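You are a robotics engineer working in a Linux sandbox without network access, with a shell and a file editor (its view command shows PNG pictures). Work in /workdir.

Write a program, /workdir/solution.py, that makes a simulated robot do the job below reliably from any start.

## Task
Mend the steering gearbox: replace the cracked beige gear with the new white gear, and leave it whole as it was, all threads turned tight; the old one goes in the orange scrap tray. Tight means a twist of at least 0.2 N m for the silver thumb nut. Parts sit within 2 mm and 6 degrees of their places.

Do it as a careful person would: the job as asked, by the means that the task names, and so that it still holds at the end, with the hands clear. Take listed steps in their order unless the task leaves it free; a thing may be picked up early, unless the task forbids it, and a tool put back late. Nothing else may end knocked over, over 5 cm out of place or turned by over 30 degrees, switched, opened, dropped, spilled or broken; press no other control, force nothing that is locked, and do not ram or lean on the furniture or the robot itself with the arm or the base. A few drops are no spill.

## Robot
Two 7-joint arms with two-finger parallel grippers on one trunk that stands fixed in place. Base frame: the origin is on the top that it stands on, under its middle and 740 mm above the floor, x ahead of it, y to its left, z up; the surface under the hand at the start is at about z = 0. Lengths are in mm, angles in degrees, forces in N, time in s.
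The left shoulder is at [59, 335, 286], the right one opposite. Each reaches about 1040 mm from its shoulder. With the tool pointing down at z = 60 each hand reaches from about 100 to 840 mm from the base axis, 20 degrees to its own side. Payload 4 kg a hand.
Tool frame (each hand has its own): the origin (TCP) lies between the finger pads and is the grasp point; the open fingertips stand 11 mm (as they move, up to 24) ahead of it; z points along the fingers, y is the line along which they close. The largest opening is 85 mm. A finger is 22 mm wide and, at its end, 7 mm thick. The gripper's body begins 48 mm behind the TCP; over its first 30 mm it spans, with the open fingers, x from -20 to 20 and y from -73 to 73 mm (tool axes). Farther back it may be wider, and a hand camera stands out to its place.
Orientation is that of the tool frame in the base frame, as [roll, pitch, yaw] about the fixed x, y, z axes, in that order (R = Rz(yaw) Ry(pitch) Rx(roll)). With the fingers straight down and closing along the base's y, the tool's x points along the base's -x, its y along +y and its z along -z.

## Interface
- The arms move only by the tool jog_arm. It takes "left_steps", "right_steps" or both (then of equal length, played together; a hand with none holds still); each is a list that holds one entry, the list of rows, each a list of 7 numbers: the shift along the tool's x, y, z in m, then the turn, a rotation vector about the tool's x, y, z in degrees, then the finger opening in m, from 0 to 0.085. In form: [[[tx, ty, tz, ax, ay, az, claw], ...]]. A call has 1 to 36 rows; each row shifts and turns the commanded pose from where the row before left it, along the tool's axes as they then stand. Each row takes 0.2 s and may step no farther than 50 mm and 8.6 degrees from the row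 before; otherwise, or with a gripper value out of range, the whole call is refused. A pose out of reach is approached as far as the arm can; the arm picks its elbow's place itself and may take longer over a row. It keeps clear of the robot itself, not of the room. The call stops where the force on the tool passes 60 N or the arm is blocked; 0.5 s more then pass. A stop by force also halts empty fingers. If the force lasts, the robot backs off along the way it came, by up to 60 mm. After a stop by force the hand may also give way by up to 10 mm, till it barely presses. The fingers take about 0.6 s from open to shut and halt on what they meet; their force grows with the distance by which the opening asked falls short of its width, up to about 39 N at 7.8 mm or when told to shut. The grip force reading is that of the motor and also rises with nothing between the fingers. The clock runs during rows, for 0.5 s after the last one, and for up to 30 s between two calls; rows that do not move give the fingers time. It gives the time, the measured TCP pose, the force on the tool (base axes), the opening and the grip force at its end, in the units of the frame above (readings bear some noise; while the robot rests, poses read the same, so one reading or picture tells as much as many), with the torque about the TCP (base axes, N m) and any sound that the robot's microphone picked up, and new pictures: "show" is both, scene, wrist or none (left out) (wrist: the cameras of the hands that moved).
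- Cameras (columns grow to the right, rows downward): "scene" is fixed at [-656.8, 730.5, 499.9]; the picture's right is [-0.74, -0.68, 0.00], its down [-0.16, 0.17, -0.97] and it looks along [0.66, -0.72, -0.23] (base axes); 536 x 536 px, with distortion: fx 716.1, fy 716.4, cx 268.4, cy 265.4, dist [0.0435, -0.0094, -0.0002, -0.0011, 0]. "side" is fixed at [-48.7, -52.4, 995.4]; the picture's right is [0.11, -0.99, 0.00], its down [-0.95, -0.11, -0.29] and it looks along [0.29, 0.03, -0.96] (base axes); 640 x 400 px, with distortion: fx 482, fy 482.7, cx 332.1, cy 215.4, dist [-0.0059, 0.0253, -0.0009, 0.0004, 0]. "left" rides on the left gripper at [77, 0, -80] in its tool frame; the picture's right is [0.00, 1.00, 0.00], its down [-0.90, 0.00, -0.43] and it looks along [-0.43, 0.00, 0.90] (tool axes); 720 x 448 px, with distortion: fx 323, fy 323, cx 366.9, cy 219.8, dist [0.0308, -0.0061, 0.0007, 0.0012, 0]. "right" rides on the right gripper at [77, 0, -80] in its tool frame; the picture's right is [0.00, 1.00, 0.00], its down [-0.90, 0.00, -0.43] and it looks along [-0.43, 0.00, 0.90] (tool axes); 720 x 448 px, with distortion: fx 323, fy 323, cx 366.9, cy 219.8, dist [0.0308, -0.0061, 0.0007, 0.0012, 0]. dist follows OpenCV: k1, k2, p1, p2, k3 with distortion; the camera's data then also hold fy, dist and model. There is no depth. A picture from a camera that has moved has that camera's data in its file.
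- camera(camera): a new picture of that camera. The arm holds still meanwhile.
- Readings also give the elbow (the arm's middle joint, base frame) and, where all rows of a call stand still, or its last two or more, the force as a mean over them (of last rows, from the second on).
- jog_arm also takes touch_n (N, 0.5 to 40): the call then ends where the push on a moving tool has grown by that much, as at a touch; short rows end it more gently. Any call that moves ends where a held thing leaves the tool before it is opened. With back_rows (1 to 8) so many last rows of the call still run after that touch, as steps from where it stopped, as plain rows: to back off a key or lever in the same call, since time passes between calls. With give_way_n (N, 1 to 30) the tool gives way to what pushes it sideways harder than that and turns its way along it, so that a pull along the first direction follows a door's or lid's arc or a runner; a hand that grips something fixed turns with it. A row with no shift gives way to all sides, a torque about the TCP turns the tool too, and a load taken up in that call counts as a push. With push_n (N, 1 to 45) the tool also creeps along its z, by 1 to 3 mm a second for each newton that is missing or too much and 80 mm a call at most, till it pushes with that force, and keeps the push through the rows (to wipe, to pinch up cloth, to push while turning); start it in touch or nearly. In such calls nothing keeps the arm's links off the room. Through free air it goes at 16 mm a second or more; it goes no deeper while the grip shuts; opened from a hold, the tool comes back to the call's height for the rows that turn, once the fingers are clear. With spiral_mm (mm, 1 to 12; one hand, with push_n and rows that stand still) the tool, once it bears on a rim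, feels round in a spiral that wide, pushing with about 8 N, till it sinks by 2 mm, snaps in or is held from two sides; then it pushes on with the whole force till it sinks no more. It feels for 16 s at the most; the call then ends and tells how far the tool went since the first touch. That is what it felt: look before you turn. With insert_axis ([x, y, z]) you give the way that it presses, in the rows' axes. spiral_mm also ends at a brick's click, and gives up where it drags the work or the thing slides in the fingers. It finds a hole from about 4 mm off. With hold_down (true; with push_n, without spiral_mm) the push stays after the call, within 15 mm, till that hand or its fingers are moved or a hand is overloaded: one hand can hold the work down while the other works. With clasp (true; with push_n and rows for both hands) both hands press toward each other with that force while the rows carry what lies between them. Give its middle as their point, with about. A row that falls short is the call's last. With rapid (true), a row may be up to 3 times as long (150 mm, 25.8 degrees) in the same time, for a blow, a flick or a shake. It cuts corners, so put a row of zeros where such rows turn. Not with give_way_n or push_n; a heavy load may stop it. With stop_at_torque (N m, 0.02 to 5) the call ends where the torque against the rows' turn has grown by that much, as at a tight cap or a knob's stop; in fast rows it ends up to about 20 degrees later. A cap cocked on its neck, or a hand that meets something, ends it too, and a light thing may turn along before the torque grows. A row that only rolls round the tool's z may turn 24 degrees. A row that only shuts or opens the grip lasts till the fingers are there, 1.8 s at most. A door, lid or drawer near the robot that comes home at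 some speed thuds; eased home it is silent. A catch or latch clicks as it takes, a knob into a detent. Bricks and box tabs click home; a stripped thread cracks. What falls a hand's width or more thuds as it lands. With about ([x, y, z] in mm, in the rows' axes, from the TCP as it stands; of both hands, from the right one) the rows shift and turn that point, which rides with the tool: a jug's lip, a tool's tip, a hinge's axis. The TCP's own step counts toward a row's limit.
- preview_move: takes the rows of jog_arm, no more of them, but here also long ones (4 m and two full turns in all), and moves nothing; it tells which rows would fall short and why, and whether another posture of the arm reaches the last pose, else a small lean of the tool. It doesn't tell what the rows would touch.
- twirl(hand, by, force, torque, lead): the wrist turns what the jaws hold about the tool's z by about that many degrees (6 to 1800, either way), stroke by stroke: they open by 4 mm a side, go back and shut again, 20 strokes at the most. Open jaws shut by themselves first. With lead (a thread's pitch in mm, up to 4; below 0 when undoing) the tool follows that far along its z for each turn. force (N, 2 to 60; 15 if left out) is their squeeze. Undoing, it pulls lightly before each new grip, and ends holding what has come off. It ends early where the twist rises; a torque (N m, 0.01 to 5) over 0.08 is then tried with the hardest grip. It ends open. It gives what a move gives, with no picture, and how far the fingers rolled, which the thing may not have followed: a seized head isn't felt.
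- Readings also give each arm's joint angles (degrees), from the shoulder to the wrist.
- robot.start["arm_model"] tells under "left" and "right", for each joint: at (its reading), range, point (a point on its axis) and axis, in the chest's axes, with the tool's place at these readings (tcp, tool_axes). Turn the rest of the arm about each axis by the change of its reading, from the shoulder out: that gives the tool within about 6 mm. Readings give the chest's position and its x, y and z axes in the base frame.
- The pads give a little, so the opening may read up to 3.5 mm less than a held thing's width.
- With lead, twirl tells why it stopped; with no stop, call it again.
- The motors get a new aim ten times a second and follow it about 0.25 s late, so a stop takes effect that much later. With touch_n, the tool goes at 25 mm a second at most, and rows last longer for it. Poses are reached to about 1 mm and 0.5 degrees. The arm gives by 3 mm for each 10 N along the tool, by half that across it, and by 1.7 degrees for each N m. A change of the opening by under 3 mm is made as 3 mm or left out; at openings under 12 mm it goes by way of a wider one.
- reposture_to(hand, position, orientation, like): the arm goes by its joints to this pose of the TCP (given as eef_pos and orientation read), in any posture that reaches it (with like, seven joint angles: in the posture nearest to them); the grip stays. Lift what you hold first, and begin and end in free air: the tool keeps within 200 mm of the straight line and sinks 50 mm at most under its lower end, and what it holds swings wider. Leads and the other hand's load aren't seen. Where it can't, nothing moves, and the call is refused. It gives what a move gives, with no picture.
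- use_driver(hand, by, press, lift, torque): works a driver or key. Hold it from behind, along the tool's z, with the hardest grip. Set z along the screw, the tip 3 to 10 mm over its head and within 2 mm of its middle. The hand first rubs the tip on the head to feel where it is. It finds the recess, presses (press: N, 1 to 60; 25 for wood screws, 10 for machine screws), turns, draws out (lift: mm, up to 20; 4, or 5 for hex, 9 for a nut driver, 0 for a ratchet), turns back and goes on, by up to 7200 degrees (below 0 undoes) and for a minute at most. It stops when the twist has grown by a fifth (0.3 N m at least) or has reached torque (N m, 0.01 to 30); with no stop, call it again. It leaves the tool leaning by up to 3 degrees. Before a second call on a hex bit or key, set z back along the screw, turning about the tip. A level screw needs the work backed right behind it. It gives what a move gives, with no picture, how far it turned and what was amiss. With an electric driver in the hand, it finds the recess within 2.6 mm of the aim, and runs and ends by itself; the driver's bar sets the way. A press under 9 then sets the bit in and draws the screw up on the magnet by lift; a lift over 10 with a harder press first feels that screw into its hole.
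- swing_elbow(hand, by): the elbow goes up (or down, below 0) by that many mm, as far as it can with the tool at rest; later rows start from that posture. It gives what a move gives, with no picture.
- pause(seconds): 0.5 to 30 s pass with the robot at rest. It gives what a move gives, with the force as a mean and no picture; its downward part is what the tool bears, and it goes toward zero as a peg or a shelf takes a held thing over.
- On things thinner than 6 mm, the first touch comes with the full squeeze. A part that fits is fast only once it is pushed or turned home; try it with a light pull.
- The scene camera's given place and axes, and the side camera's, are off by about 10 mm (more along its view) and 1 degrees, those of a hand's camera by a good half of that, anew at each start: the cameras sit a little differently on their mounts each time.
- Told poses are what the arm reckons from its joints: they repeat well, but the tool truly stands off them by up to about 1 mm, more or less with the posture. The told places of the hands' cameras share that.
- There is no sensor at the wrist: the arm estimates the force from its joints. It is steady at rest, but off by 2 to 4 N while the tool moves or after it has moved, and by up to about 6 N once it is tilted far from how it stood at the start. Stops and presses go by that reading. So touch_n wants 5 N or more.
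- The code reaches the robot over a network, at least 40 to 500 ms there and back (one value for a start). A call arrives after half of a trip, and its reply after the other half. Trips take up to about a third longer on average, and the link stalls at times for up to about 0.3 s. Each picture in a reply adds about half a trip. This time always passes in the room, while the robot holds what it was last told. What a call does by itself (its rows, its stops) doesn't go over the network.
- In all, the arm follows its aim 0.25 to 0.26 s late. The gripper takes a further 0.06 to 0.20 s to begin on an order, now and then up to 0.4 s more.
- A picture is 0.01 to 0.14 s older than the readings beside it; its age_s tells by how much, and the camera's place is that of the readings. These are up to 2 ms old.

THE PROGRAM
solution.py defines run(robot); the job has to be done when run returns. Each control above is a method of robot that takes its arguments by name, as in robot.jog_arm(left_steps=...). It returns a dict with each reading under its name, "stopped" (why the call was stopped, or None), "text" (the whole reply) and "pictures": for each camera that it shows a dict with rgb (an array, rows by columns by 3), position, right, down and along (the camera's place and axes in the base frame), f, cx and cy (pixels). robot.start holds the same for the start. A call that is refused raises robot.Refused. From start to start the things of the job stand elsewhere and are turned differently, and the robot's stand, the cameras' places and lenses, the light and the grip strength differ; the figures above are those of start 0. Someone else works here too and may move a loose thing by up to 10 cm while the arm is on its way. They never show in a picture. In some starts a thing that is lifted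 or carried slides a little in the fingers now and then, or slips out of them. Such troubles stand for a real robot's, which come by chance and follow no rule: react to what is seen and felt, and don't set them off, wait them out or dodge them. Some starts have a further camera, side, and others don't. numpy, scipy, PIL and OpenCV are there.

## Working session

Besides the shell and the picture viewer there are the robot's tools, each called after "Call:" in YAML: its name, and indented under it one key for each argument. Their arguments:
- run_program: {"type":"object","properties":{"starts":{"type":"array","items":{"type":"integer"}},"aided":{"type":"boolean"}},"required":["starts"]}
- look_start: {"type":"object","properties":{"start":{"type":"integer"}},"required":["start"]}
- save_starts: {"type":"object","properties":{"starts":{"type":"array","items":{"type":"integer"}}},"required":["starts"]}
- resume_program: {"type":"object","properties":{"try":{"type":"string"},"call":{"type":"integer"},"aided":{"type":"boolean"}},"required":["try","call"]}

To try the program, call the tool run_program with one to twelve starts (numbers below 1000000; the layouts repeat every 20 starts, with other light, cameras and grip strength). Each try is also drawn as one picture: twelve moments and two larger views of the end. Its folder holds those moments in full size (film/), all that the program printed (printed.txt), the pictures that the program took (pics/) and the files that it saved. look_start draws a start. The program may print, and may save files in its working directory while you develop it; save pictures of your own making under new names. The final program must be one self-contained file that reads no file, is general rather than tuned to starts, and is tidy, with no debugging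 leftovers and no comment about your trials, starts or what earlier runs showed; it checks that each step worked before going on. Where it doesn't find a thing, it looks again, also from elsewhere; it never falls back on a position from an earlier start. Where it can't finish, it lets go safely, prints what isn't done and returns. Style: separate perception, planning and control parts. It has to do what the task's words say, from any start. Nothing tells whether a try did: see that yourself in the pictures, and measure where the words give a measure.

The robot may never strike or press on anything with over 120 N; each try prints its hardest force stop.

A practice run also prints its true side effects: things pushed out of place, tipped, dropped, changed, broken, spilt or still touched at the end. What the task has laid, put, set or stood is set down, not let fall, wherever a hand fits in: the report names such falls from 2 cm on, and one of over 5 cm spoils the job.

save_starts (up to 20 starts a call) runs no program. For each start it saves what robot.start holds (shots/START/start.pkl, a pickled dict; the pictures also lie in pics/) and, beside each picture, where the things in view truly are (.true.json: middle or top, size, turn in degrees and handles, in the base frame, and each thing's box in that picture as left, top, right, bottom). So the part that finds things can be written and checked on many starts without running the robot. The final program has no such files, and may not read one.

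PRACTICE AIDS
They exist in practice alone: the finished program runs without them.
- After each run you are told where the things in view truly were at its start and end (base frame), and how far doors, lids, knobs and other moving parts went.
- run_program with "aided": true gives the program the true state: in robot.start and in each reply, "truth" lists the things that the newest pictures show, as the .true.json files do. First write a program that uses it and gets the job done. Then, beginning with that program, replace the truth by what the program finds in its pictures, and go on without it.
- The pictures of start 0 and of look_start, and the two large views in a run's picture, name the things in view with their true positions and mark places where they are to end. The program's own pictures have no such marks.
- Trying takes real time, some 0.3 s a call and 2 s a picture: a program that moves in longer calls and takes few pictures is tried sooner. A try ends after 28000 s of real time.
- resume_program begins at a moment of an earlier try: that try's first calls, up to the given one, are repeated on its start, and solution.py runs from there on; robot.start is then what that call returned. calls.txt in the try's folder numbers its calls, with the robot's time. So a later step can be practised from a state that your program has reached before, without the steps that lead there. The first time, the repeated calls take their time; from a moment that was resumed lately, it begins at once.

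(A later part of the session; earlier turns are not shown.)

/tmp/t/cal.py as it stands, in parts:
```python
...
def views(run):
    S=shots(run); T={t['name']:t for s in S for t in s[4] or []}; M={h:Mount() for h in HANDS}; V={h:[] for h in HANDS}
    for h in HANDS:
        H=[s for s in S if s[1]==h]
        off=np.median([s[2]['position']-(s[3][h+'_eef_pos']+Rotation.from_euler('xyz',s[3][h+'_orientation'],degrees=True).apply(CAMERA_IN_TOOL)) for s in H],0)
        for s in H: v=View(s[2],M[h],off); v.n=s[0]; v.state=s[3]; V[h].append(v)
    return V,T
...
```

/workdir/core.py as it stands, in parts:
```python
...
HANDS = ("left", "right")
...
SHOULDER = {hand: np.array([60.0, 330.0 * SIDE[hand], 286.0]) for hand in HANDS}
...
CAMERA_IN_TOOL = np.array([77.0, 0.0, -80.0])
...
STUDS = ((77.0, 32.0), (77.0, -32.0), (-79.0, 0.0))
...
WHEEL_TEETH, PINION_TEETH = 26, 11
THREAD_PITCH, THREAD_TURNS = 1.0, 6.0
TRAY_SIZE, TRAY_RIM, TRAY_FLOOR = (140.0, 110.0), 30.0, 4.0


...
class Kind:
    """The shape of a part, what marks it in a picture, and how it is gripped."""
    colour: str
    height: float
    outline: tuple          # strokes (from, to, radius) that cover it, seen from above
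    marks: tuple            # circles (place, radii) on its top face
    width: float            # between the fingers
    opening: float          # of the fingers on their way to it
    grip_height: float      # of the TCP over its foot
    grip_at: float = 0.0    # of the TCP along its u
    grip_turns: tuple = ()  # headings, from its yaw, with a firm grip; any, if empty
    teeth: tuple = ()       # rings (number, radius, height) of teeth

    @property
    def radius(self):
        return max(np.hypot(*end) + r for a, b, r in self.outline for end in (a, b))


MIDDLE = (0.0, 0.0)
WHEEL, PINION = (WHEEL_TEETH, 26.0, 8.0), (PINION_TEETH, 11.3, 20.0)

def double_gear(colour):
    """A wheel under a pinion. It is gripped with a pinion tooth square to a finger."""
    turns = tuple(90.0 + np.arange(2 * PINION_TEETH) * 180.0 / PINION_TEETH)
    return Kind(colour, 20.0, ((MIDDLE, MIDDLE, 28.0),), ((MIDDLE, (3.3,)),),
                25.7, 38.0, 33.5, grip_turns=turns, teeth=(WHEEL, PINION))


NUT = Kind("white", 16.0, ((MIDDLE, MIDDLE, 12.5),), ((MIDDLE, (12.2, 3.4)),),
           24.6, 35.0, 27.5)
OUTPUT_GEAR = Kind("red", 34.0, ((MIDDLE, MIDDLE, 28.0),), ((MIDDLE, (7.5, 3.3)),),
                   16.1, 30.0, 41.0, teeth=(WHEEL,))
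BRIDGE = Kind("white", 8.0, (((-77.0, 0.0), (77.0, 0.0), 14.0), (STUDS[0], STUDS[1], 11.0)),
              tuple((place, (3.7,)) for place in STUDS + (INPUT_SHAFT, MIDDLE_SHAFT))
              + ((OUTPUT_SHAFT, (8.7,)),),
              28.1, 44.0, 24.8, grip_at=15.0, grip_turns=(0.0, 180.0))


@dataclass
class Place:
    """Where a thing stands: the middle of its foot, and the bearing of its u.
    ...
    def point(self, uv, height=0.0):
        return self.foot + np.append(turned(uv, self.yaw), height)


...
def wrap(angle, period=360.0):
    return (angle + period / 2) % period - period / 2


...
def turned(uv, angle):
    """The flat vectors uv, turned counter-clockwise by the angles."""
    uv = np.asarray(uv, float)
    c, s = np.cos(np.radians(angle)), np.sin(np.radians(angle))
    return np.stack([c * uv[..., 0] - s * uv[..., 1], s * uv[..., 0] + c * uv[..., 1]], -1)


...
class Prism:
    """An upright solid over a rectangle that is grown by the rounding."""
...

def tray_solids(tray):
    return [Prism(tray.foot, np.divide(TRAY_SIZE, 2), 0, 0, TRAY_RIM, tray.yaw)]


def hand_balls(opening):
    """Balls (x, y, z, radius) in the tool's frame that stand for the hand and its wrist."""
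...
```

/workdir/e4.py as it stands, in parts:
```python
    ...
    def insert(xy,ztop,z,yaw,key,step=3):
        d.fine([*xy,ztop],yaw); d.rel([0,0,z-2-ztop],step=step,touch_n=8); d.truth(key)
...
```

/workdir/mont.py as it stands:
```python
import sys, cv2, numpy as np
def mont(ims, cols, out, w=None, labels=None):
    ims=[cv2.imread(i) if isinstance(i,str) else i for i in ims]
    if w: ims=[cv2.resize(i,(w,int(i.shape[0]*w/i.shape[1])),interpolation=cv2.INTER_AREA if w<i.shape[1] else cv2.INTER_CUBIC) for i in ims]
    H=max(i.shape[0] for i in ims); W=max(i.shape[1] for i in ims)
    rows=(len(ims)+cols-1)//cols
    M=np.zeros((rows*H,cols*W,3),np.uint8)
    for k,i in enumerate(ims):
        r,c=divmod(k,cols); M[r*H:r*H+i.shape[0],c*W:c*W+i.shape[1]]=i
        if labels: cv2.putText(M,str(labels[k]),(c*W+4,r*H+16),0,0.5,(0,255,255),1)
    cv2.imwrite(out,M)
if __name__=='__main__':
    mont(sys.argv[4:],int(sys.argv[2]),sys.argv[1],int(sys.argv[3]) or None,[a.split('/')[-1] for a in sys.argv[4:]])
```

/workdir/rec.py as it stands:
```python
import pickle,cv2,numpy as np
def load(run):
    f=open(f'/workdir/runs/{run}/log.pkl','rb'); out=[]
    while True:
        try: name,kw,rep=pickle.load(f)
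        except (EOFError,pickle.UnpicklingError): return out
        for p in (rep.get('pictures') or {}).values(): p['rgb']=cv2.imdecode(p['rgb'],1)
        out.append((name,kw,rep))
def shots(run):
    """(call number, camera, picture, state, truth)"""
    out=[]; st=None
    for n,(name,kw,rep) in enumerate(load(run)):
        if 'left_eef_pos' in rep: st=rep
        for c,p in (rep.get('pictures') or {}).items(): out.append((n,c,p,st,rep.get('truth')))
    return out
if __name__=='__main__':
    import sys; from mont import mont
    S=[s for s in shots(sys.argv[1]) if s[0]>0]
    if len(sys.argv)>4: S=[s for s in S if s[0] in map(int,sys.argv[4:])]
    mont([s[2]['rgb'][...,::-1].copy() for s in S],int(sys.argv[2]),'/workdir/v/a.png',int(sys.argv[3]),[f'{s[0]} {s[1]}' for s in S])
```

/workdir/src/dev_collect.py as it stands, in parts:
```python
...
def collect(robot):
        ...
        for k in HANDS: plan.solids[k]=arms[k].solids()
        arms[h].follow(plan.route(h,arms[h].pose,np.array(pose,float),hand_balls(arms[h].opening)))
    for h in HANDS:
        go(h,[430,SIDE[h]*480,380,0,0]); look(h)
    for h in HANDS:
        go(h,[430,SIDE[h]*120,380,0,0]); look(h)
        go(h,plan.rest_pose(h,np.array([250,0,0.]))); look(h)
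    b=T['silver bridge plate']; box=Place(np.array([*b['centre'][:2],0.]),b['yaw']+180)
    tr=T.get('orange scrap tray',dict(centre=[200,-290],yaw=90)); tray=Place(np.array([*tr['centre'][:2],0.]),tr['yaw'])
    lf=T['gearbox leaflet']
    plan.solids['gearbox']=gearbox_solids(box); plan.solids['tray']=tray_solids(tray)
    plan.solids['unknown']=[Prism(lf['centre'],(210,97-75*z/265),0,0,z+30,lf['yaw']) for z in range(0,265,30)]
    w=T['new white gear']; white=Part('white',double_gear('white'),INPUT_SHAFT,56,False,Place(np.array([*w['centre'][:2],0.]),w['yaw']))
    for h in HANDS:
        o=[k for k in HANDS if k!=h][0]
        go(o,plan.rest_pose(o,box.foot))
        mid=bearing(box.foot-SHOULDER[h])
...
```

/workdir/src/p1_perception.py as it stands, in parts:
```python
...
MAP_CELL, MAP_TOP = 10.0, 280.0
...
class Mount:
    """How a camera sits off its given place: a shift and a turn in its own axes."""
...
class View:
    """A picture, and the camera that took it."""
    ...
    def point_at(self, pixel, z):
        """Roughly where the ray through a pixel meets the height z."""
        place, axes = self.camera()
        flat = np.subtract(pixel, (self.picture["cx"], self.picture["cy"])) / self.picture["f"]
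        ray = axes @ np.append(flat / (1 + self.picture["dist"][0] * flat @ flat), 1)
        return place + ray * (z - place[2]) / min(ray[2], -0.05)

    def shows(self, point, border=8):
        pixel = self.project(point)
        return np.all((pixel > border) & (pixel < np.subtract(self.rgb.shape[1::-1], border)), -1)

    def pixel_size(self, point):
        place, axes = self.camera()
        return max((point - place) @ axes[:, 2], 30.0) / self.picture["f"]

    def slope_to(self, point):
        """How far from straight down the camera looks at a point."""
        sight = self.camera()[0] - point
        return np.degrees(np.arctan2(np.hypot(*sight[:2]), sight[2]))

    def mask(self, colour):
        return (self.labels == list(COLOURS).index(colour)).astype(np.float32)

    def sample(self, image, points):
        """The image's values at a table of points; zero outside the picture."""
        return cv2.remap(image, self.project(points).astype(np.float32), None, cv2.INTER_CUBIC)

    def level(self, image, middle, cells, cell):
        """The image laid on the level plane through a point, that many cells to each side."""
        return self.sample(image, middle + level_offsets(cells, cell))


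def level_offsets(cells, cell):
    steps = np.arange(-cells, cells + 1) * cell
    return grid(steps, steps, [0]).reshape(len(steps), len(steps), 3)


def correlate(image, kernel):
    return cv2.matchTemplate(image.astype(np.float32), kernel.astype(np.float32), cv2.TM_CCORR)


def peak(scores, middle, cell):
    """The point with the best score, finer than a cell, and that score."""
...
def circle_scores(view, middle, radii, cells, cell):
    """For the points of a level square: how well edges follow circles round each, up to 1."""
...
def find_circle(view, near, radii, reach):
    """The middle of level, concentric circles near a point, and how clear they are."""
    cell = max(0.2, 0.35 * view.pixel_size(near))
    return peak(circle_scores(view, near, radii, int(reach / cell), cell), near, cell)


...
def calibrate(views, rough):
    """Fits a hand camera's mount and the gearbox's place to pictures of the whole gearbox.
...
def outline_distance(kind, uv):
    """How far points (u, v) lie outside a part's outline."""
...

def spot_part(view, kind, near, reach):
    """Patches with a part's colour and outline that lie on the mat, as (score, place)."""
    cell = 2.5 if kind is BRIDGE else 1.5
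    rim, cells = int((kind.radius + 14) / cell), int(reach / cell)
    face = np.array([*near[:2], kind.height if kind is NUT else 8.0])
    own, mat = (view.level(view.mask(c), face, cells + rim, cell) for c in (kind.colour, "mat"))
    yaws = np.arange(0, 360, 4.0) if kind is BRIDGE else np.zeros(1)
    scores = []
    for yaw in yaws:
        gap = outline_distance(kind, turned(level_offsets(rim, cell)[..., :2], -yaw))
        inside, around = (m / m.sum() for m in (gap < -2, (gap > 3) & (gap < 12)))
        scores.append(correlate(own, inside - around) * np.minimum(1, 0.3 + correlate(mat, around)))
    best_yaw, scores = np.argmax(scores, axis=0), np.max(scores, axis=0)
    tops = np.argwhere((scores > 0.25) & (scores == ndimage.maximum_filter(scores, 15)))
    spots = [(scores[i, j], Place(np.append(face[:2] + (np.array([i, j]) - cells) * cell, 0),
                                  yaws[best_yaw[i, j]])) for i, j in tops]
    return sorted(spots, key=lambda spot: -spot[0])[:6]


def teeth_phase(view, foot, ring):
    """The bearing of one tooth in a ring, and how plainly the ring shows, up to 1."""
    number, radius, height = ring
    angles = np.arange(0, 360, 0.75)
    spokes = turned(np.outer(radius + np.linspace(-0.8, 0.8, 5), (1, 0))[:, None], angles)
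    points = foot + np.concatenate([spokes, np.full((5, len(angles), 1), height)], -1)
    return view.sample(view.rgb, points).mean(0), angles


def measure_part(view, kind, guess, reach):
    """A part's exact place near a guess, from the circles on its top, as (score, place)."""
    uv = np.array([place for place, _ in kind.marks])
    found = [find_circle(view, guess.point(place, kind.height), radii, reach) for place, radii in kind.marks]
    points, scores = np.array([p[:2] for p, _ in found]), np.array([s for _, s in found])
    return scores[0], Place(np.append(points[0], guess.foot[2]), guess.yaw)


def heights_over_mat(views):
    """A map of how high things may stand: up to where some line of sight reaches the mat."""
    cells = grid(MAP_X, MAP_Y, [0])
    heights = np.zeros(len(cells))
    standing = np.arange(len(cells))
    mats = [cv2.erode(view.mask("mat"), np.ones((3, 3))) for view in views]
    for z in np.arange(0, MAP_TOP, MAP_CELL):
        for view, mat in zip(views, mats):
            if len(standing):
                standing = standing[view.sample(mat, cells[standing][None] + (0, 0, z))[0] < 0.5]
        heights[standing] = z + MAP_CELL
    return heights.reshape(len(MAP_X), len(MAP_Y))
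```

View /workdir/v/a.png

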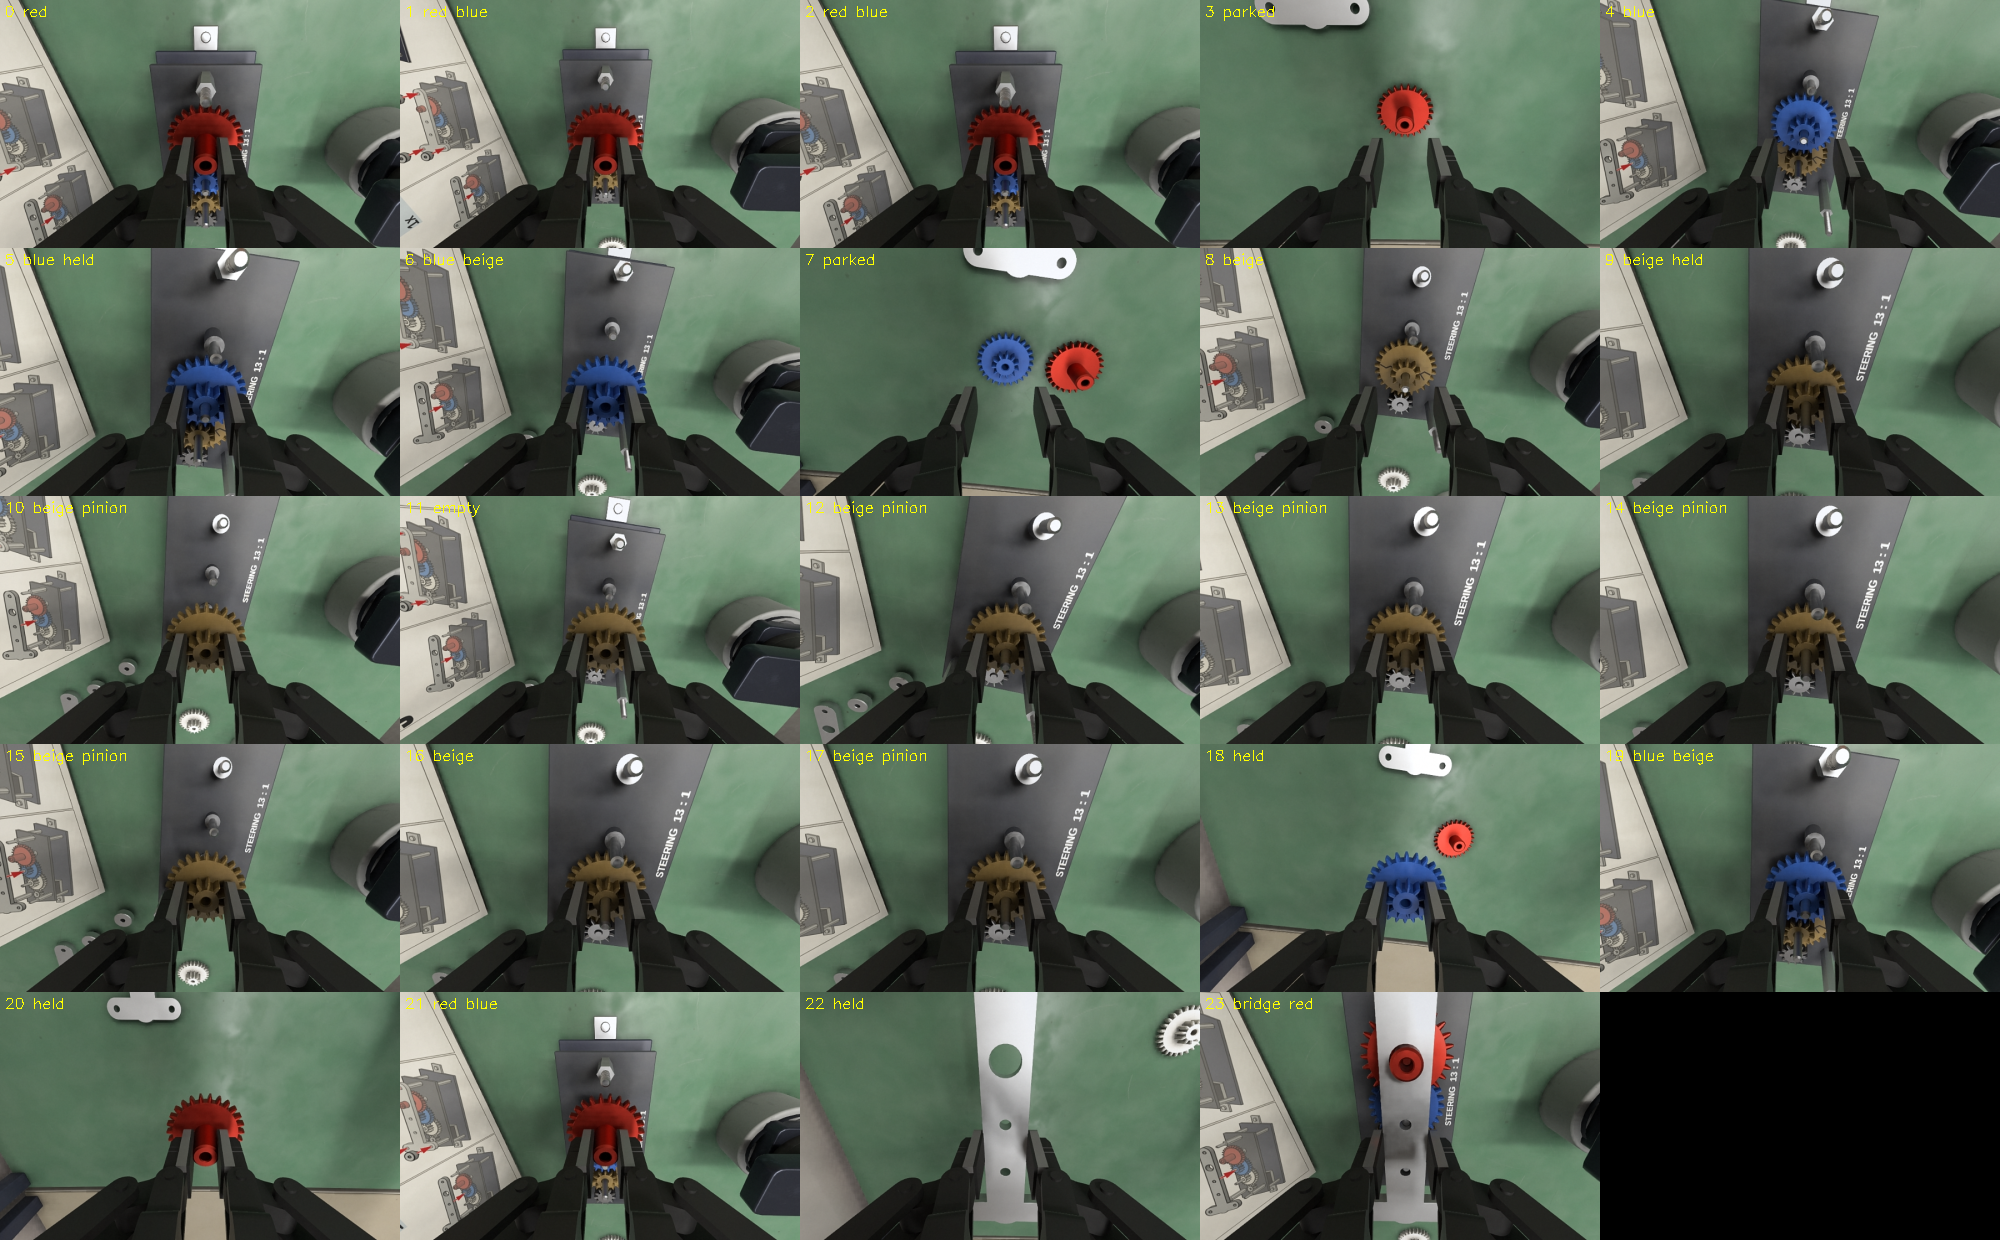

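```bash
cd /workdir; python3 - <<'E'
import re
s=open('src/p0_model.py').read()
s=s.replace('''TRAY_SIZE, TRAY_RIM, TRAY_FLOOR = (140.0, 110.0), 30.0, 4.0
''','''TRAY_SIZE, TRAY_FLOOR = (140.0, 110.0), 4.0
''')
s=s.replace('''    height: float
    outline: tuple          # strokes (from, to, radius) that cover it, seen from above
    marks: tuple            # circles (place, radii) on its top face
    width: float            # between the fingers
    opening: float          # of the fingers on their way to it
    grip_height: float      # of the TCP over its foot
''','''    height: float
    outline: tuple          # strokes (from, to, radius) that cover it, seen from above
    outline_height: float
    marks: tuple = ()       # circles (place, radii) on its top face
    width: float = 0.0      # between the fingers
    opening: float = 0.0    # of the fingers on their way to it
    grip_height: float = 0.0  # of the TCP over its foot
''')
s=s.replace('''((MIDDLE, MIDDLE, 28.0),), ((MIDDLE, (3.3,)),),''','''((MIDDLE, MIDDLE, 28.0),), 8.0, ((MIDDLE, (3.3,)),),''')
s=s.replace('''((MIDDLE, MIDDLE, 12.5),), ((MIDDLE''','''((MIDDLE, MIDDLE, 12.5),), 12.0, ((MIDDLE''')
s=s.replace('''((MIDDLE, MIDDLE, 28.0),), ((MIDDLE, (7.5''','''((MIDDLE, MIDDLE, 28.0),), 8.0, ((MIDDLE, (7.5''')
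s=s.replace('''(STUDS[0], STUDS[1], 11.0)),
''','''(STUDS[0], STUDS[1], 11.0)), 6.0,
''')
s=s.replace('''grip_turns=(0.0, 180.0))
''','''grip_turns=(0.0, 180.0))
TRAY = Kind("orange", 30.0, tuple(((-56.0, v), (56.0, v), 14.0) for v in np.linspace(-41, 41, 6)), 22.0)
''')
s=s.replace('''    @property
    def radius(self):
''','''    @property
    def is_round(self):
        return len(self.outline) == 1

    @property
    def radius(self):
''')
open('src/p0_model.py','w').write(s)

s=open('src/p1_perception.py').read()
a=s.index('def spot_part'); b=s.index('def heights_over_mat')
s=s[:a]+'''def spot_part(view, kind, near, reach):
    """Patches with a thing's colour and outline that lie on the mat, as (score, place)."""
    cell = 1.5 if kind.is_round else 2.5
    rim, cells = int((kind.radius + 14) / cell), int(reach / cell)
    face = np.array([*near[:2], kind.outline_height])
    own, mat = (view.level(view.mask(c), face, cells + rim, cell) for c in (kind.colour, "mat"))
    yaws = np.zeros(1) if kind.is_round else np.arange(0, 360, 4.0)
    scores = []
    for yaw in yaws:
        gap = outline_distance(kind, turned(level_offsets(rim, cell)[..., :2], -yaw))
        inside, around = (m / m.sum() for m in (gap < -2, (gap > 3) & (gap < 12)))
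        scores.append(correlate(own, inside - around) * np.minimum(1, 0.3 + correlate(mat, around)))
    best_yaw, scores = np.argmax(scores, axis=0), np.max(scores, axis=0)
    tops = np.argwhere((scores > 0.25) & (scores == ndimage.maximum_filter(scores, 15)))
    spots = [(scores[i, j], Place(np.append(face[:2] + (np.array([i, j]) - cells) * cell, 0),
                                  yaws[best_yaw[i, j]])) for i, j in tops]
    return sorted(spots, key=lambda spot: -spot[0])[:6]


def measure_part(view, kind, guess, reach):
    """A part's exact place near a guess, from the circles on its top, as (score, place)."""
    if kind.is_round:
        top, score = find_circle(view, guess.point(MIDDLE, kind.height), kind.marks[0][1], reach)
        return score, Place(top - (0, 0, kind.height), guess.yaw)
    cell, swing, turns = 0.3, 40, np.arange(-6, 6.1, 0.15)
    cells = int(reach / cell)
    scores = []
    for uv, radii in kind.marks:
        mark = guess.point(uv, kind.height)
        if view.shows(mark, 15):
            shifts = turned(uv, guess.yaw + turns) - turned(uv, guess.yaw)
            windows = np.lib.stride_tricks.sliding_window_view(
                circle_scores(view, mark, radii, cells + swing, cell), (2 * cells + 1,) * 2)
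            scores.append(windows[tuple(swing + np.rint(shifts / cell).astype(int).T)])
    if len(scores) < 2:
        return 0.0, guess
    scores = np.sum(scores, axis=0) / max(3, len(scores))
    turn = scores.max(axis=(1, 2)).argmax()
    foot, score = peak(scores[turn], guess.foot, cell)
    return score, Place(foot, guess.yaw + turns[turn])


def ring_colours(view, foot, radius, height, angles):
    spokes = turned(np.outer(radius + np.linspace(-0.8, 0.8, 5), (1, 0))[:, None], angles)
    return view.sample(view.rgb, foot + np.insert(spokes, 2, height, axis=-1)).mean(0)


def teeth_phase(view, foot, ring):
    """The bearing of one tooth in a ring, and how plainly the ring shows, up to 1."""
    number, radius, height = ring
    angles = np.arange(0, 360, 0.75)
    tint = np.median(ring_colours(view, foot, 19, 8, angles), axis=0)
    if ring is WHEEL:
        tint -= 0.8 * np.median(ring_colours(view, foot, 31, 8, angles), axis=0)
    shade = ring_colours(view, foot, radius, height, angles) @ tint
    shade -= ndimage.uniform_filter1d(shade, round(len(angles) / number), mode="wrap")
    wave = np.mean(shade * np.exp(1j * np.radians(number * angles)))
    return np.degrees(np.angle(wave)) / number, np.sqrt(2) * abs(wave) / (shade.std() + 1e-6)


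def gear_yaw(view, kind, place):
    """A gear's yaw by its teeth, and how plainly its wheel shows."""
    tooth, plainness = teeth_phase(view, place.foot, WHEEL)
    gaps = tooth + (np.arange(WHEEL_TEETH) + 0.5) * 360 / WHEEL_TEETH
    misfit = 0.002 * np.abs(wrap(gaps - place.yaw))
    if PINION in kind.teeth:
        misfit += np.abs(wrap(gaps - teeth_phase(view, place.foot, PINION)[0], 360 / PINION_TEETH))
    return wrap(gaps[misfit.argmin()]), plainness


'''+s[b:]
open('src/p1_perception.py','w').write(s)
s=open('src/p2_planning.py').read()
s=s.replace('''def tray_solids(tray):
    return [Prism(tray.foot, np.divide(TRAY_SIZE, 2), 0, 0, TRAY_RIM, tray.yaw)]


''','')
open('src/p2_planning.py','w').write(s)
E
cat src/p0_model.py src/p1_perception.py src/p2_planning.py src/p3_control.py > core.py
cat > /tmp/t/old.py <<'E'
import sys,time,pickle; sys.path.insert(0,'/workdir')
from core import *
def oldviews():
    out={}; M=Mount(); offs=[]; allp=[]
    for r in ['002','004','005','006']:
        for i,p in enumerate(pickle.load(open(f'/workdir/runs/{r}_start0/pics.pkl','rb'))):
            if p['cam']=='left':
                s=p['state']; offs.append(p['pic']['position']-(s['left_eef_pos']+Rotation.from_euler('xyz',s['left_orientation'],degrees=True).apply(CAMERA_IN_TOOL))); allp.append((r,i,p))
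    off=np.median(offs,0)
    for r,i,p in allp:
        v=View(p['pic'],M,off); v.state=p['state']; v.truth={}; v.tl=p['truth'] or []; v.tag=p['tag']; out[r,i]=v
    g=calibrate([v for k,v in out.items() if k[0]=='002'],Place(np.array([200,-15,0.]),90)); print(g,M.error.round(2))
    return out,g
if __name__=='__main__':
    V,g=oldviews()
    K={'silver thumb nut':NUT,'silver bridge plate':BRIDGE,'red output gear':OUTPUT_GEAR,'blue middle gear':double_gear('blue'),'cracked beige gear':double_gear('beige'),'new white gear':double_gear('white')}
    for k,v in V.items():
        if k[0] not in('004','005'): continue
        print(k,v.tag,v.state['left_eef_pos'],v.state['left_gripper_width'])
        for t in v.tl:
            kind=K.get(t['name'])
            if not kind: continue
            foot=np.array(t['centre'],float)-(0,0,kind.height/2)
            if not v.shows(foot,30) or v.pixel_size(foot)>0.8 or v.slope_to(foot)>45: continue
            yaw=t['yaw']+(180 if kind is BRIDGE else 0)
            s,p=measure_part(v,kind,Place(foot,yaw),4); o=f"     {t['name'][:14]:14} {t['centre']} y{t['yaw']} s{s:.2f} d{(p.foot-foot)[:2].round(1)} dy{p.yaw-yaw:.2f} px{v.pixel_size(foot):.2f}"
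            if s>0.35:
              for ring in kind.teeth:
                a,c=teeth_phase(v,p.foot,ring); o+=f" n{ring[0]} {c:.2f} {wrap(a-t['yaw']-(180/26 if ring is WHEEL else 0),360/ring[0]):.1f}"
            print(o)
E
python3 /tmp/t/old.py
```

```text
Place(foot=array([199.79580997, -14.96317   ,   0.        ]), yaw=np.float64(89.79911212903036)) [ 0.42  4.92  3.85 -0.61 -0.52  0.11]
('004', 0) nut [231.7, 61.8, 142.5] 24.5
     new white gear [186.0, 266.0, 10.0] y3.0 s0.89 d[ 1.3 -1.1] dy0.00 px0.63 n26 0.76 -0.5 n11 0.56 -2.4
     blue middle ge [200.0, -17.0, 76.0] y-90.0 s0.18 d[ 2.8 -4. ] dy0.00 px0.62
     silver thumb n [232.0, 62.0, 118.0] y153.0 s0.63 d[-0.7 -1.2] dy0.00 px0.41
     cracked beige  [200.0, 21.0, 66.0] y-90.0 s0.24 d[ 2. -0.] dy0.00 px0.62
('004', 1) nut [301.0, 199.0, 101.0] 40.3
     silver thumb n [300.0, 200.0, 8.0] y-57.0 s0.84 d[-0.  -0.2] dy0.00 px0.59
('004', 2) nut [167.5, 61.1, 142.3] 24.5
     blue middle ge [200.0, -17.0, 76.0] y-90.0 s0.03 d[-0.9  0.3] dy0.00 px0.54
     silver bridge  [200.0, -15.0, 96.0] y-90.0 s0.42 d[ 0.1 -0.6] dy-0.15 px0.47
     silver thumb n [169.0, 62.0, 118.0] y154.0 s0.66 d[ 0.1 -0.2] dy0.00 px0.40
     cracked beige  [200.0, 21.0, 66.0] y-90.0 s0.04 d[2.2 4. ] dy0.00 px0.54
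('004', 3) nut [300.4, 150.4, 100.1] 40.3
     silver thumb n [299.0, 150.0, 8.0] y-56.0 s0.85 d[-0.4  0.2] dy0.00 px0.59
     silver thumb n [300.0, 200.0, 8.0] y-57.0 s0.83 d[ 0.  -0.1] dy0.00 px0.59
('004', 4) nut [199.7, -93.3, 142.4] 24.5
     blue middle ge [200.0, -17.0, 76.0] y-90.0 s0.26 d[-4.   3.5] dy0.00 px0.48
     red output gea [200.0, -54.0, 93.0] y-90.0 s0.75 d[ 0.3 -0.2] dy0.00 px0.47 n26 0.50 -0.7
     silver bridge  [200.0, -15.0, 96.0] y-90.0 s0.60 d[ 0.3 -0.5] dy-0.30 px0.40
     silver thumb n [199.0, -94.0, 118.0] y153.0 s0.65 d[0.4 0. ] dy0.00 px0.41
     cracked beige  [200.0, 21.0, 66.0] y-90.0 s0.16 d[ 2.  -3.2] dy0.00 px0.48
('004', 5) nut [350.2, 199.7, 100.4] 40.3
     silver thumb n [299.0, 150.0, 8.0] y-56.0 s0.81 d[-0.   0.4] dy0.00 px0.53
     silver thumb n [300.0, 200.0, 8.0] y-57.0 s0.81 d[0.4 0.1] dy0.00 px0.53
     silver thumb n [350.0, 201.0, 8.0] y-57.0 s0.84 d[0.  0.1] dy0.00 px0.59
('004', 6)  [219.0, -15.0, 169.7] 85.2
     blue middle ge [200.0, -17.0, 76.0] y-90.0 s0.58 d[4.  1.5] dy0.00 px0.58 n26 0.12 -3.6 n11 0.07 10.6
     red output gea [200.0, -54.0, 93.0] y-90.0 s0.72 d[-0.7  0.2] dy0.00 px0.55 n26 0.32 0.9
     silver bridge  [200.0, -15.0, 96.0] y-90.0 s0.67 d[-0.3  0.3] dy-0.15 px0.50
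     cracked beige  [200.0, 21.0, 66.0] y-90.0 s0.09 d[2.5 0.7] dy0.00 px0.60
('004', 7)  [198.8, 61.3, 149.3] 85.2
     new white gear [186.0, 266.0, 10.0] y3.0 s0.90 d[0.5 0.7] dy0.00 px0.71 n26 0.87 -0.1 n11 0.55 -0.3
     blue middle ge [200.0, -17.0, 76.0] y-90.0 s0.12 d[-4. -0.] dy0.00 px0.55
     red output gea [200.0, -54.0, 93.0] y-90.0 s0.63 d[-0.7  0.4] dy0.00 px0.52 n26 0.42 -0.2
     silver bridge  [200.0, -15.0, 96.0] y-90.0 s0.56 d[-0.2 -0.1] dy-0.15 px0.48
     cracked beige  [200.0, 21.0, 66.0] y-90.0 s0.16 d[-0.1 -0.3] dy0.00 px0.58
('004', 8)  [199.0, -1.0, 149.8] 50.4
     blue middle ge [200.0, -17.0, 76.0] y-90.0 s0.36 d[0.4 4. ] dy0.00 px0.53 n26 0.14 -6.2 n11 0.15 -14.1
     red output gea [200.0, -54.0, 93.0] y-90.0 s0.65 d[-0.4 -0.5] dy0.00 px0.45 n26 0.30 -0.4
     silver bridge  [200.0, -15.0, 96.0] y-90.0 s0.62 d[-0.3  0.2] dy-0.15 px0.46
     cracked beige  [200.0, 21.0, 66.0] y-90.0 s0.07 d[-0.9 -1.5] dy0.00 px0.61
('004', 9)  [199.2, -0.4, 116.0] 28.1
     blue middle ge [200.0, -17.0, 76.0] y-90.0 s0.10 d[-4.   1.6] dy0.00 px0.43
     red output gea [200.0, -54.0, 93.0] y-90.0 s0.59 d[-0.7 -0.5] dy0.00 px0.35 n26 0.21 -0.9
     silver bridge  [199.0, -15.0, 96.0] y-90.0 s0.40 d[-0.2  0.2] dy0.00 px0.36
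     cracked beige  [200.0, 21.0, 66.0] y-90.0 s0.11 d[-1.5 -4. ] dy0.00 px0.51
('004', 10) bridge gear [199.1, -1.3, 146.2] 28.1
     blue middle ge [200.0, -17.0, 76.0] y-90.0 s0.05 d[-1.8 -3.2] dy0.00 px0.52
     red output gea [200.0, -54.0, 93.0] y-90.0 s0.56 d[-0.1 -0.1] dy0.00 px0.44 n26 0.09 -2.4
     silver bridge  [199.0, -15.0, 126.0] y-90.0 s0.46 d[ 0.1 -0.3] dy-0.15 px0.36
     cracked beige  [200.0, 21.0, 66.0] y-90.0 s0.26 d[-1.4 -4. ] dy0.00 px0.60
('004', 11) bridge [399.5, 330.5, 169.8] 50.4
     new white gear [186.0, 266.0, 10.0] y3.0 s0.43 d[-0.5  0.9] dy0.00 px0.69 n26 0.73 -0.0 n11 0.48 0.5
     silver bridge  [400.0, 315.0, 4.0] y-90.0 s0.91 d[ 0.  -0.2] dy-0.15 px0.77
('004', 12)  [218.5, -14.8, 170.0] 85.2
     blue middle ge [200.0, -17.0, 76.0] y-90.0 s0.59 d[3.3 0.6] dy0.00 px0.58 n26 0.34 -6.2 n11 0.43 15.6
     red output gea [200.0, -54.0, 93.0] y-90.0 s0.61 d[-0.7 -0. ] dy0.00 px0.55 n26 0.80 -0.1
     cracked beige  [200.0, 21.0, 66.0] y-90.0 s0.40 d[-0.6 -0.6] dy0.00 px0.61 n26 0.57 -0.4 n11 0.41 -3.0
('004', 13)  [200.1, -14.3, 130.9] 85.2
     blue middle ge [200.0, -17.0, 76.0] y-90.0 s0.45 d[-1.2 -0.2] dy0.00 px0.49 n26 0.66 -1.0 n11 0.58 1.3
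     red output gea [200.0, -54.0, 93.0] y-90.0 s0.52 d[-0.8 -0.8] dy0.00 px0.41 n26 0.84 -0.4
     cracked beige  [200.0, 21.0, 66.0] y-90.0 s0.32 d[-1.1 -0.5] dy0.00 px0.57
('004', 14)  [229.8, -14.2, 130.5] 85.2
     blue middle ge [200.0, -17.0, 76.0] y-90.0 s0.40 d[-0.1  0.8] dy0.00 px0.54 n26 0.36 -1.1 n11 0.34 -3.7
     red output gea [200.0, -54.0, 93.0] y-90.0 s0.72 d[-1.1 -0.6] dy0.00 px0.51 n26 0.42 -0.2
     silver thumb n [299.0, 150.0, 8.0] y-56.0 s0.83 d[ 0.4 -1.6] dy0.00 px0.59
     cracked beige  [200.0, 21.0, 66.0] y-90.0 s0.45 d[ 0.3 -0.1] dy0.00 px0.56 n26 0.51 -0.8 n11 0.41 -3.9
('004', 15)  [199.3, -53.0, 95.5] 72.5
     blue middle ge [200.0, -17.0, 76.0] y-90.0 s0.18 d[ 0.6 -3.5] dy0.00 px0.45
     red output gea [200.0, -54.0, 93.0] y-90.0 s0.43 d[-0.1 -0.3] dy0.00 px0.37 n26 0.73 -0.6
('005', 0) red [200.2, -53.8, 116.7] 16.1
     blue middle ge [200.0, -17.0, 76.0] y-90.0 s0.31 d[-0.8 -0.2] dy0.00 px0.51
     red output gea [200.0, -54.0, 93.0] y-90.0 s0.49 d[-0.2 -0.3] dy0.00 px0.43 n26 0.56 -0.2
('005', 1) red blue [199.8, -54.6, 148.5] 16.1
     blue middle ge [200.0, -17.0, 76.0] y-90.0 s0.14 d[4. 2.] dy0.00 px0.60
     red output gea [200.0, -54.0, 126.0] y-90.0 s0.46 d[-0.3 -1.2] dy0.00 px0.43 n26 0.31 0.7
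     cracked beige  [200.0, 21.0, 66.0] y-90.0 s0.46 d[ 0.5 -0.3] dy0.00 px0.67 n26 0.27 0.6 n11 0.33 -0.8
('005', 2) red blue [200.0, -53.9, 116.0] 16.1
     blue middle ge [200.0, -17.0, 76.0] y-90.0 s0.31 d[-0.7 -0. ] dy0.00 px0.50
     red output gea [200.0, -54.0, 93.0] y-90.0 s0.48 d[-0.2 -0.7] dy0.00 px0.43 n26 0.59 -0.2
('005', 3) parked [329.7, 480.1, 90.6] 30.0
     red output gea [330.0, 478.0, 17.0] y-90.0 s0.69 d[0.1 0.6] dy0.00 px0.57 n26 0.83 -0.2
('005', 4) blue [198.5, -15.8, 128.0] 37.9
     blue middle ge [200.0, -17.0, 76.0] y-90.0 s0.40 d[-0.9 -0.4] dy0.00 px0.49 n26 0.84 -0.4 n11 0.54 1.2
     cracked beige  [200.0, 21.0, 66.0] y-90.0 s0.32 d[-0.9 -0.9] dy0.00 px0.57
('005', 5) blue held [200.0, -16.7, 98.1] 25.7
     blue middle ge [200.0, -17.0, 76.0] y-90.0 s0.25 d[ 0.5 -0.2] dy0.00 px0.40
     cracked beige  [200.0, 21.0, 66.0] y-90.0 s0.25 d[-0.6 -0.7] dy0.00 px0.48
('005', 6) blue beige [200.2, -17.3, 139.9] 25.7
     blue middle ge [200.0, -17.0, 118.0] y-90.0 s0.55 d[-0.1 -1.3] dy0.00 px0.40 n26 0.58 -1.2 n11 0.18 -8.1
     cracked beige  [200.0, 21.0, 66.0] y-90.0 s0.26 d[-4.  -0.4] dy0.00 px0.60
('005', 7) parked [399.2, 479.5, 90.6] 38.4
     blue middle ge [399.0, 480.0, 10.0] y-90.0 s0.82 d[ 0.2 -1.3] dy0.00 px0.57 n26 0.84 -0.3 n11 0.60 -0.9
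     red output gea [330.0, 478.0, 17.0] y-90.0 s0.69 d[-0.  -0.6] dy0.00 px0.58 n26 0.84 0.1
('005', 8) beige [199.8, 19.8, 130.6] 38.4
     cracked beige  [200.0, 21.0, 66.0] y-90.0 s0.38 d[-0.7 -1.2] dy0.00 px0.52 n26 0.77 -0.4 n11 0.49 0.6
('005', 9) beige held [200.5, 20.6, 89.8] 25.7
     cracked beige  [200.0, 21.0, 66.0] y-90.0 s0.19 d[ 0.7 -0.8] dy0.00 px0.41
('005', 10) beige pinion [200.2, 21.3, 142.7] 25.7
     cracked beige  [200.0, 21.0, 119.0] y-90.0 s0.61 d[-0.4 -0.4] dy0.00 px0.41 n26 0.44 -0.8 n11 0.15 -5.1
('005', 11) empty [199.6, -30.6, 150.7] 25.7
     cracked beige  [200.0, -31.0, 127.0] y-90.0 s0.61 d[-0.8 -0.5] dy0.00 px0.41 n26 0.64 -0.2 n11 0.12 -3.6
('005', 12) beige pinion [200.2, 20.6, 98.2] 25.7
     cracked beige  [200.0, 21.0, 75.0] y-83.0 s0.22 d[ 0.4 -1.6] dy0.00 px0.41
('005', 13) beige pinion [200.2, 20.6, 94.2] 25.7
     cracked beige  [200.0, 21.0, 71.0] y-91.0 s0.22 d[ 0.6 -1.5] dy0.00 px0.41
('005', 14) beige pinion [200.4, 20.7, 89.7] 25.7
     cracked beige  [200.0, 21.0, 66.0] y-90.0 s0.20 d[ 0.7 -1. ] dy0.00 px0.41
('005', 15) beige pinion [199.7, 22.6, 130.8] 25.7
     cracked beige  [199.0, 23.0, 107.0] y-90.0 s0.57 d[ 0.2 -0.9] dy0.00 px0.41 n26 0.40 -0.7 n11 0.13 -5.0
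('005', 16) beige [200.0, 20.5, 89.7] 25.7
     cracked beige  [200.0, 21.0, 66.0] y-90.0 s0.26 d[ 0.4 -1.1] dy0.00 px0.41
('005', 17) beige pinion [200.0, 20.6, 89.8] 25.7
     cracked beige  [200.0, 21.0, 66.0] y-90.0 s0.23 d[ 0.3 -1.2] dy0.00 px0.41
('005', 18) held [399.0, 480.8, 172.9] 25.7
     blue middle ge [399.0, 481.0, 151.0] y-90.0 s0.67 d[-0.4 -1.1] dy0.00 px0.40 n26 0.35 0.2 n11 0.23 -3.0
('005', 19) blue beige [200.0, -17.2, 98.1] 25.7
     blue middle ge [200.0, -17.0, 76.0] y-90.0 s0.22 d[ 0.4 -0.3] dy0.00 px0.40
     cracked beige  [200.0, 21.0, 66.0] y-90.0 s0.24 d[-0.9 -0.7] dy0.00 px0.48
('005', 20) held [329.0, 480.5, 173.4] 16.1
     red output gea [329.0, 479.0, 151.0] y-90.0 s0.51 d[-0.1 -0.8] dy0.00 px0.42 n26 0.18 1.5
('005', 21) red blue [200.1, -52.7, 133.8] 16.1
     blue middle ge [200.0, -17.0, 76.0] y-90.0 s0.31 d[ 2.  -1.8] dy0.00 px0.55
     red output gea [200.0, -54.0, 112.0] y-90.0 s0.47 d[-0.2 -1. ] dy0.00 px0.42 n26 0.42 0.2
     cracked beige  [200.0, 21.0, 66.0] y-90.0 s0.47 d[-0.6 -0.3] dy0.00 px0.63 n26 0.24 -1.1 n11 0.56 0.1
('005', 22) held [399.1, 328.6, 172.7] 28.1
     new white gear [186.0, 266.0, 10.0] y3.0 s0.90 d[-0.3  0.3] dy0.00 px0.70 n26 0.77 0.0 n11 0.62 1.9
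     silver bridge  [399.0, 313.0, 152.0] y-90.0 s0.47 d[-0.2 -0. ] dy-0.15 px0.36
('005', 23) bridge red [200.5, 0.0, 116.4] 28.1
     blue middle ge [200.0, -17.0, 76.0] y-90.0 s0.09 d[-4.   1.9] dy0.00 px0.43
     red output gea [200.0, -54.0, 93.0] y-90.0 s0.58 d[-0.4 -0.9] dy0.00 px0.36 n26 0.18 -0.3
     silver bridge  [201.0, -15.0, 96.0] y-90.0 s0.40 d[-0.9 -0.2] dy-0.15 px0.36
     cracked beige  [200.0, 21.0, 66.0] y-90.0 s0.12 d[-4.   3.6] dy0.00 px0.51
('005', 24) held [299.4, 199.6, 174.5] 24.5
     silver thumb n [300.0, 200.0, 152.0] y-57.0 s0.46 d[-0.5 -0.7] dy0.00 px0.40
('005', 25) nut [232.3, 61.5, 136.6] 24.5
     blue middle ge [200.0, -17.0, 76.0] y-90.0 s0.10 d[4.  2.1] dy0.00 px0.44
     silver bridge  [201.0, -15.0, 96.0] y-90.0 s0.56 d[-1.2 -0.6] dy-0.30 px0.37
     silver thumb n [299.0, 150.0, 8.0] y-56.0 s0.85 d[ 0.  -0.7] dy0.00 px0.76
     silver thumb n [232.0, 62.0, 114.0] y63.0 s0.47 d[-0.1 -0.4] dy0.00 px0.40
     cracked beige  [200.0, 21.0, 66.0] y-90.0 s0.17 d[-0.  -3.3] dy0.00 px0.51
('005', 26) nut [231.8, 61.9, 136.2] 24.5
     blue middle ge [200.0, -17.0, 76.0] y-90.0 s0.03 d[ 2.1 -2.6] dy0.00 px0.51
     silver bridge  [201.0, -15.0, 96.0] y-90.0 s0.54 d[-0.3 -0.1] dy0.00 px0.44
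     silver thumb n [299.0, 150.0, 8.0] y-56.0 s0.85 d[0.8 0.2] dy0.00 px0.74
     silver thumb n [232.0, 62.0, 114.0] y-77.0 s0.52 d[-0.1  0.2] dy0.00 px0.40
     cracked beige  [200.0, 21.0, 66.0] y-90.0 s0.04 d[ 0.4 -3.8] dy0.00 px0.52
('005', 27) nut [231.6, 62.0, 134.1] 24.7
     blue middle ge [200.0, -17.0, 76.0] y-90.0 s0.03 d[-0.5 -3.3] dy0.00 px0.50
     silver bridge  [201.0, -15.0, 96.0] y-90.0 s0.53 d[-0.6 -0.1] dy-0.15 px0.43
     silver thumb n [299.0, 150.0, 8.0] y-56.0 s0.84 d[ 0.4 -0.2] dy0.00 px0.73
     silver thumb n [232.0, 62.0, 113.0] y143.0 s0.49 d[0.1 0.3] dy0.00 px0.40
     cracked beige  [200.0, 21.0, 66.0] y-90.0 s0.03 d[4.  3.4] dy0.00 px0.51
('005', 28) nut [231.4, 62.1, 131.3] 24.7
     blue middle ge [200.0, -17.0, 76.0] y-90.0 s0.03 d[-2.7  3.6] dy0.00 px0.50
     silver bridge  [201.0, -15.0, 96.0] y-90.0 s0.54 d[-0.9 -0.3] dy-0.15 px0.42
     silver thumb n [299.0, 150.0, 8.0] y-56.0 s0.85 d[ 0.2 -0.4] dy0.00 px0.72
     silver thumb n [232.0, 62.0, 113.0] y3.0 s0.55 d[-0.6  0. ] dy0.00 px0.39
     cracked beige  [200.0, 21.0, 66.0] y-90.0 s0.03 d[-2.4  1.2] dy0.00 px0.50
```

```bash
cd /workdir; cat > /tmp/t/hm.py <<'E'
from cal import *
from mont import mont
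ims=[]
def show(H,T,lab):
    im=cv2.applyColorMap((H*255/MAP_TOP).astype(np.uint8),cv2.COLORMAP_JET)[::-1,::-1]; im=cv2.resize(im,None,fx=4,fy=4,interpolation=cv2.INTER_NEAREST)
    px=lambda p:(int((800-p[1])*0.4+2),int((750-p[0])*0.4+2))
    for t in T.values(): cv2.circle(im,px(t['centre']),3,(255,255,255),-1)
    for p in (*SHOULDER.values(),(0,0)): cv2.circle(im,px(p),20,(0,0,0),1)
    cv2.putText(im,lab,(5,15),0,0.5,(255,255,255)); return im
for r in sys.argv[1:]:
    V,T=views(r); b=T['silver bridge plate']['centre']; print('==',r,T.get('orange scrap tray'))
    first=[v for h in HANDS for v in V[h] if v.n<13]
    t=time.time(); H=heights_over_mat(first); print(time.time()-t); ims.append(show(H,T,r))
    for h in HANDS:
        C=[v for v in V[h] if v.n>13][:4]
        if C: calibrate(C,Place(np.array([*b[:2],0.]),90))
    H=heights_over_mat(V['left']+V['right']); ims.append(show(H,T,'all'))
    for h in HANDS:
        for v in V[h]:
            t=time.time(); S=spot_part(v,TRAY,v.point_at((360,200),0),450)
            if S: print(h,v.n,[(round(float(s),2),p.foot[:2].round().tolist(),p.yaw%180) for s,p in S[:2]],round(time.time()-t,1))
mont(ims,2,'/workdir/v/a.png')
E
cd /tmp/t; python3 hm.py 007_start3 007_start9 007_start11 007_start18
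```

```text
== 007_start3 {'name': 'orange scrap tray', 'centre': [150.0, -140.0, 15.0], 'size': [140.0, 110.0, 30.0], 'yaw': -90.0, 'tilt': 0, 'foot_top_z': [0.0, 30.0]}
0.08545660972595215Traceback (most recent call last):
  File "/tmp/t/hm.py", line 13, in <module>
    t=time.time(); H=heights_over_mat(first); print(time.time()-t); ims.append(show(H,T,r))
                                                                               ~~~~^^^^^^^
  File "/tmp/t/hm.py", line 7, in show
    for t in T.values(): cv2.circle(im,px(t['centre']),3,(255,255,255),-1)
                                          ~^^^^^^^^^^
KeyError: 'centre'
```

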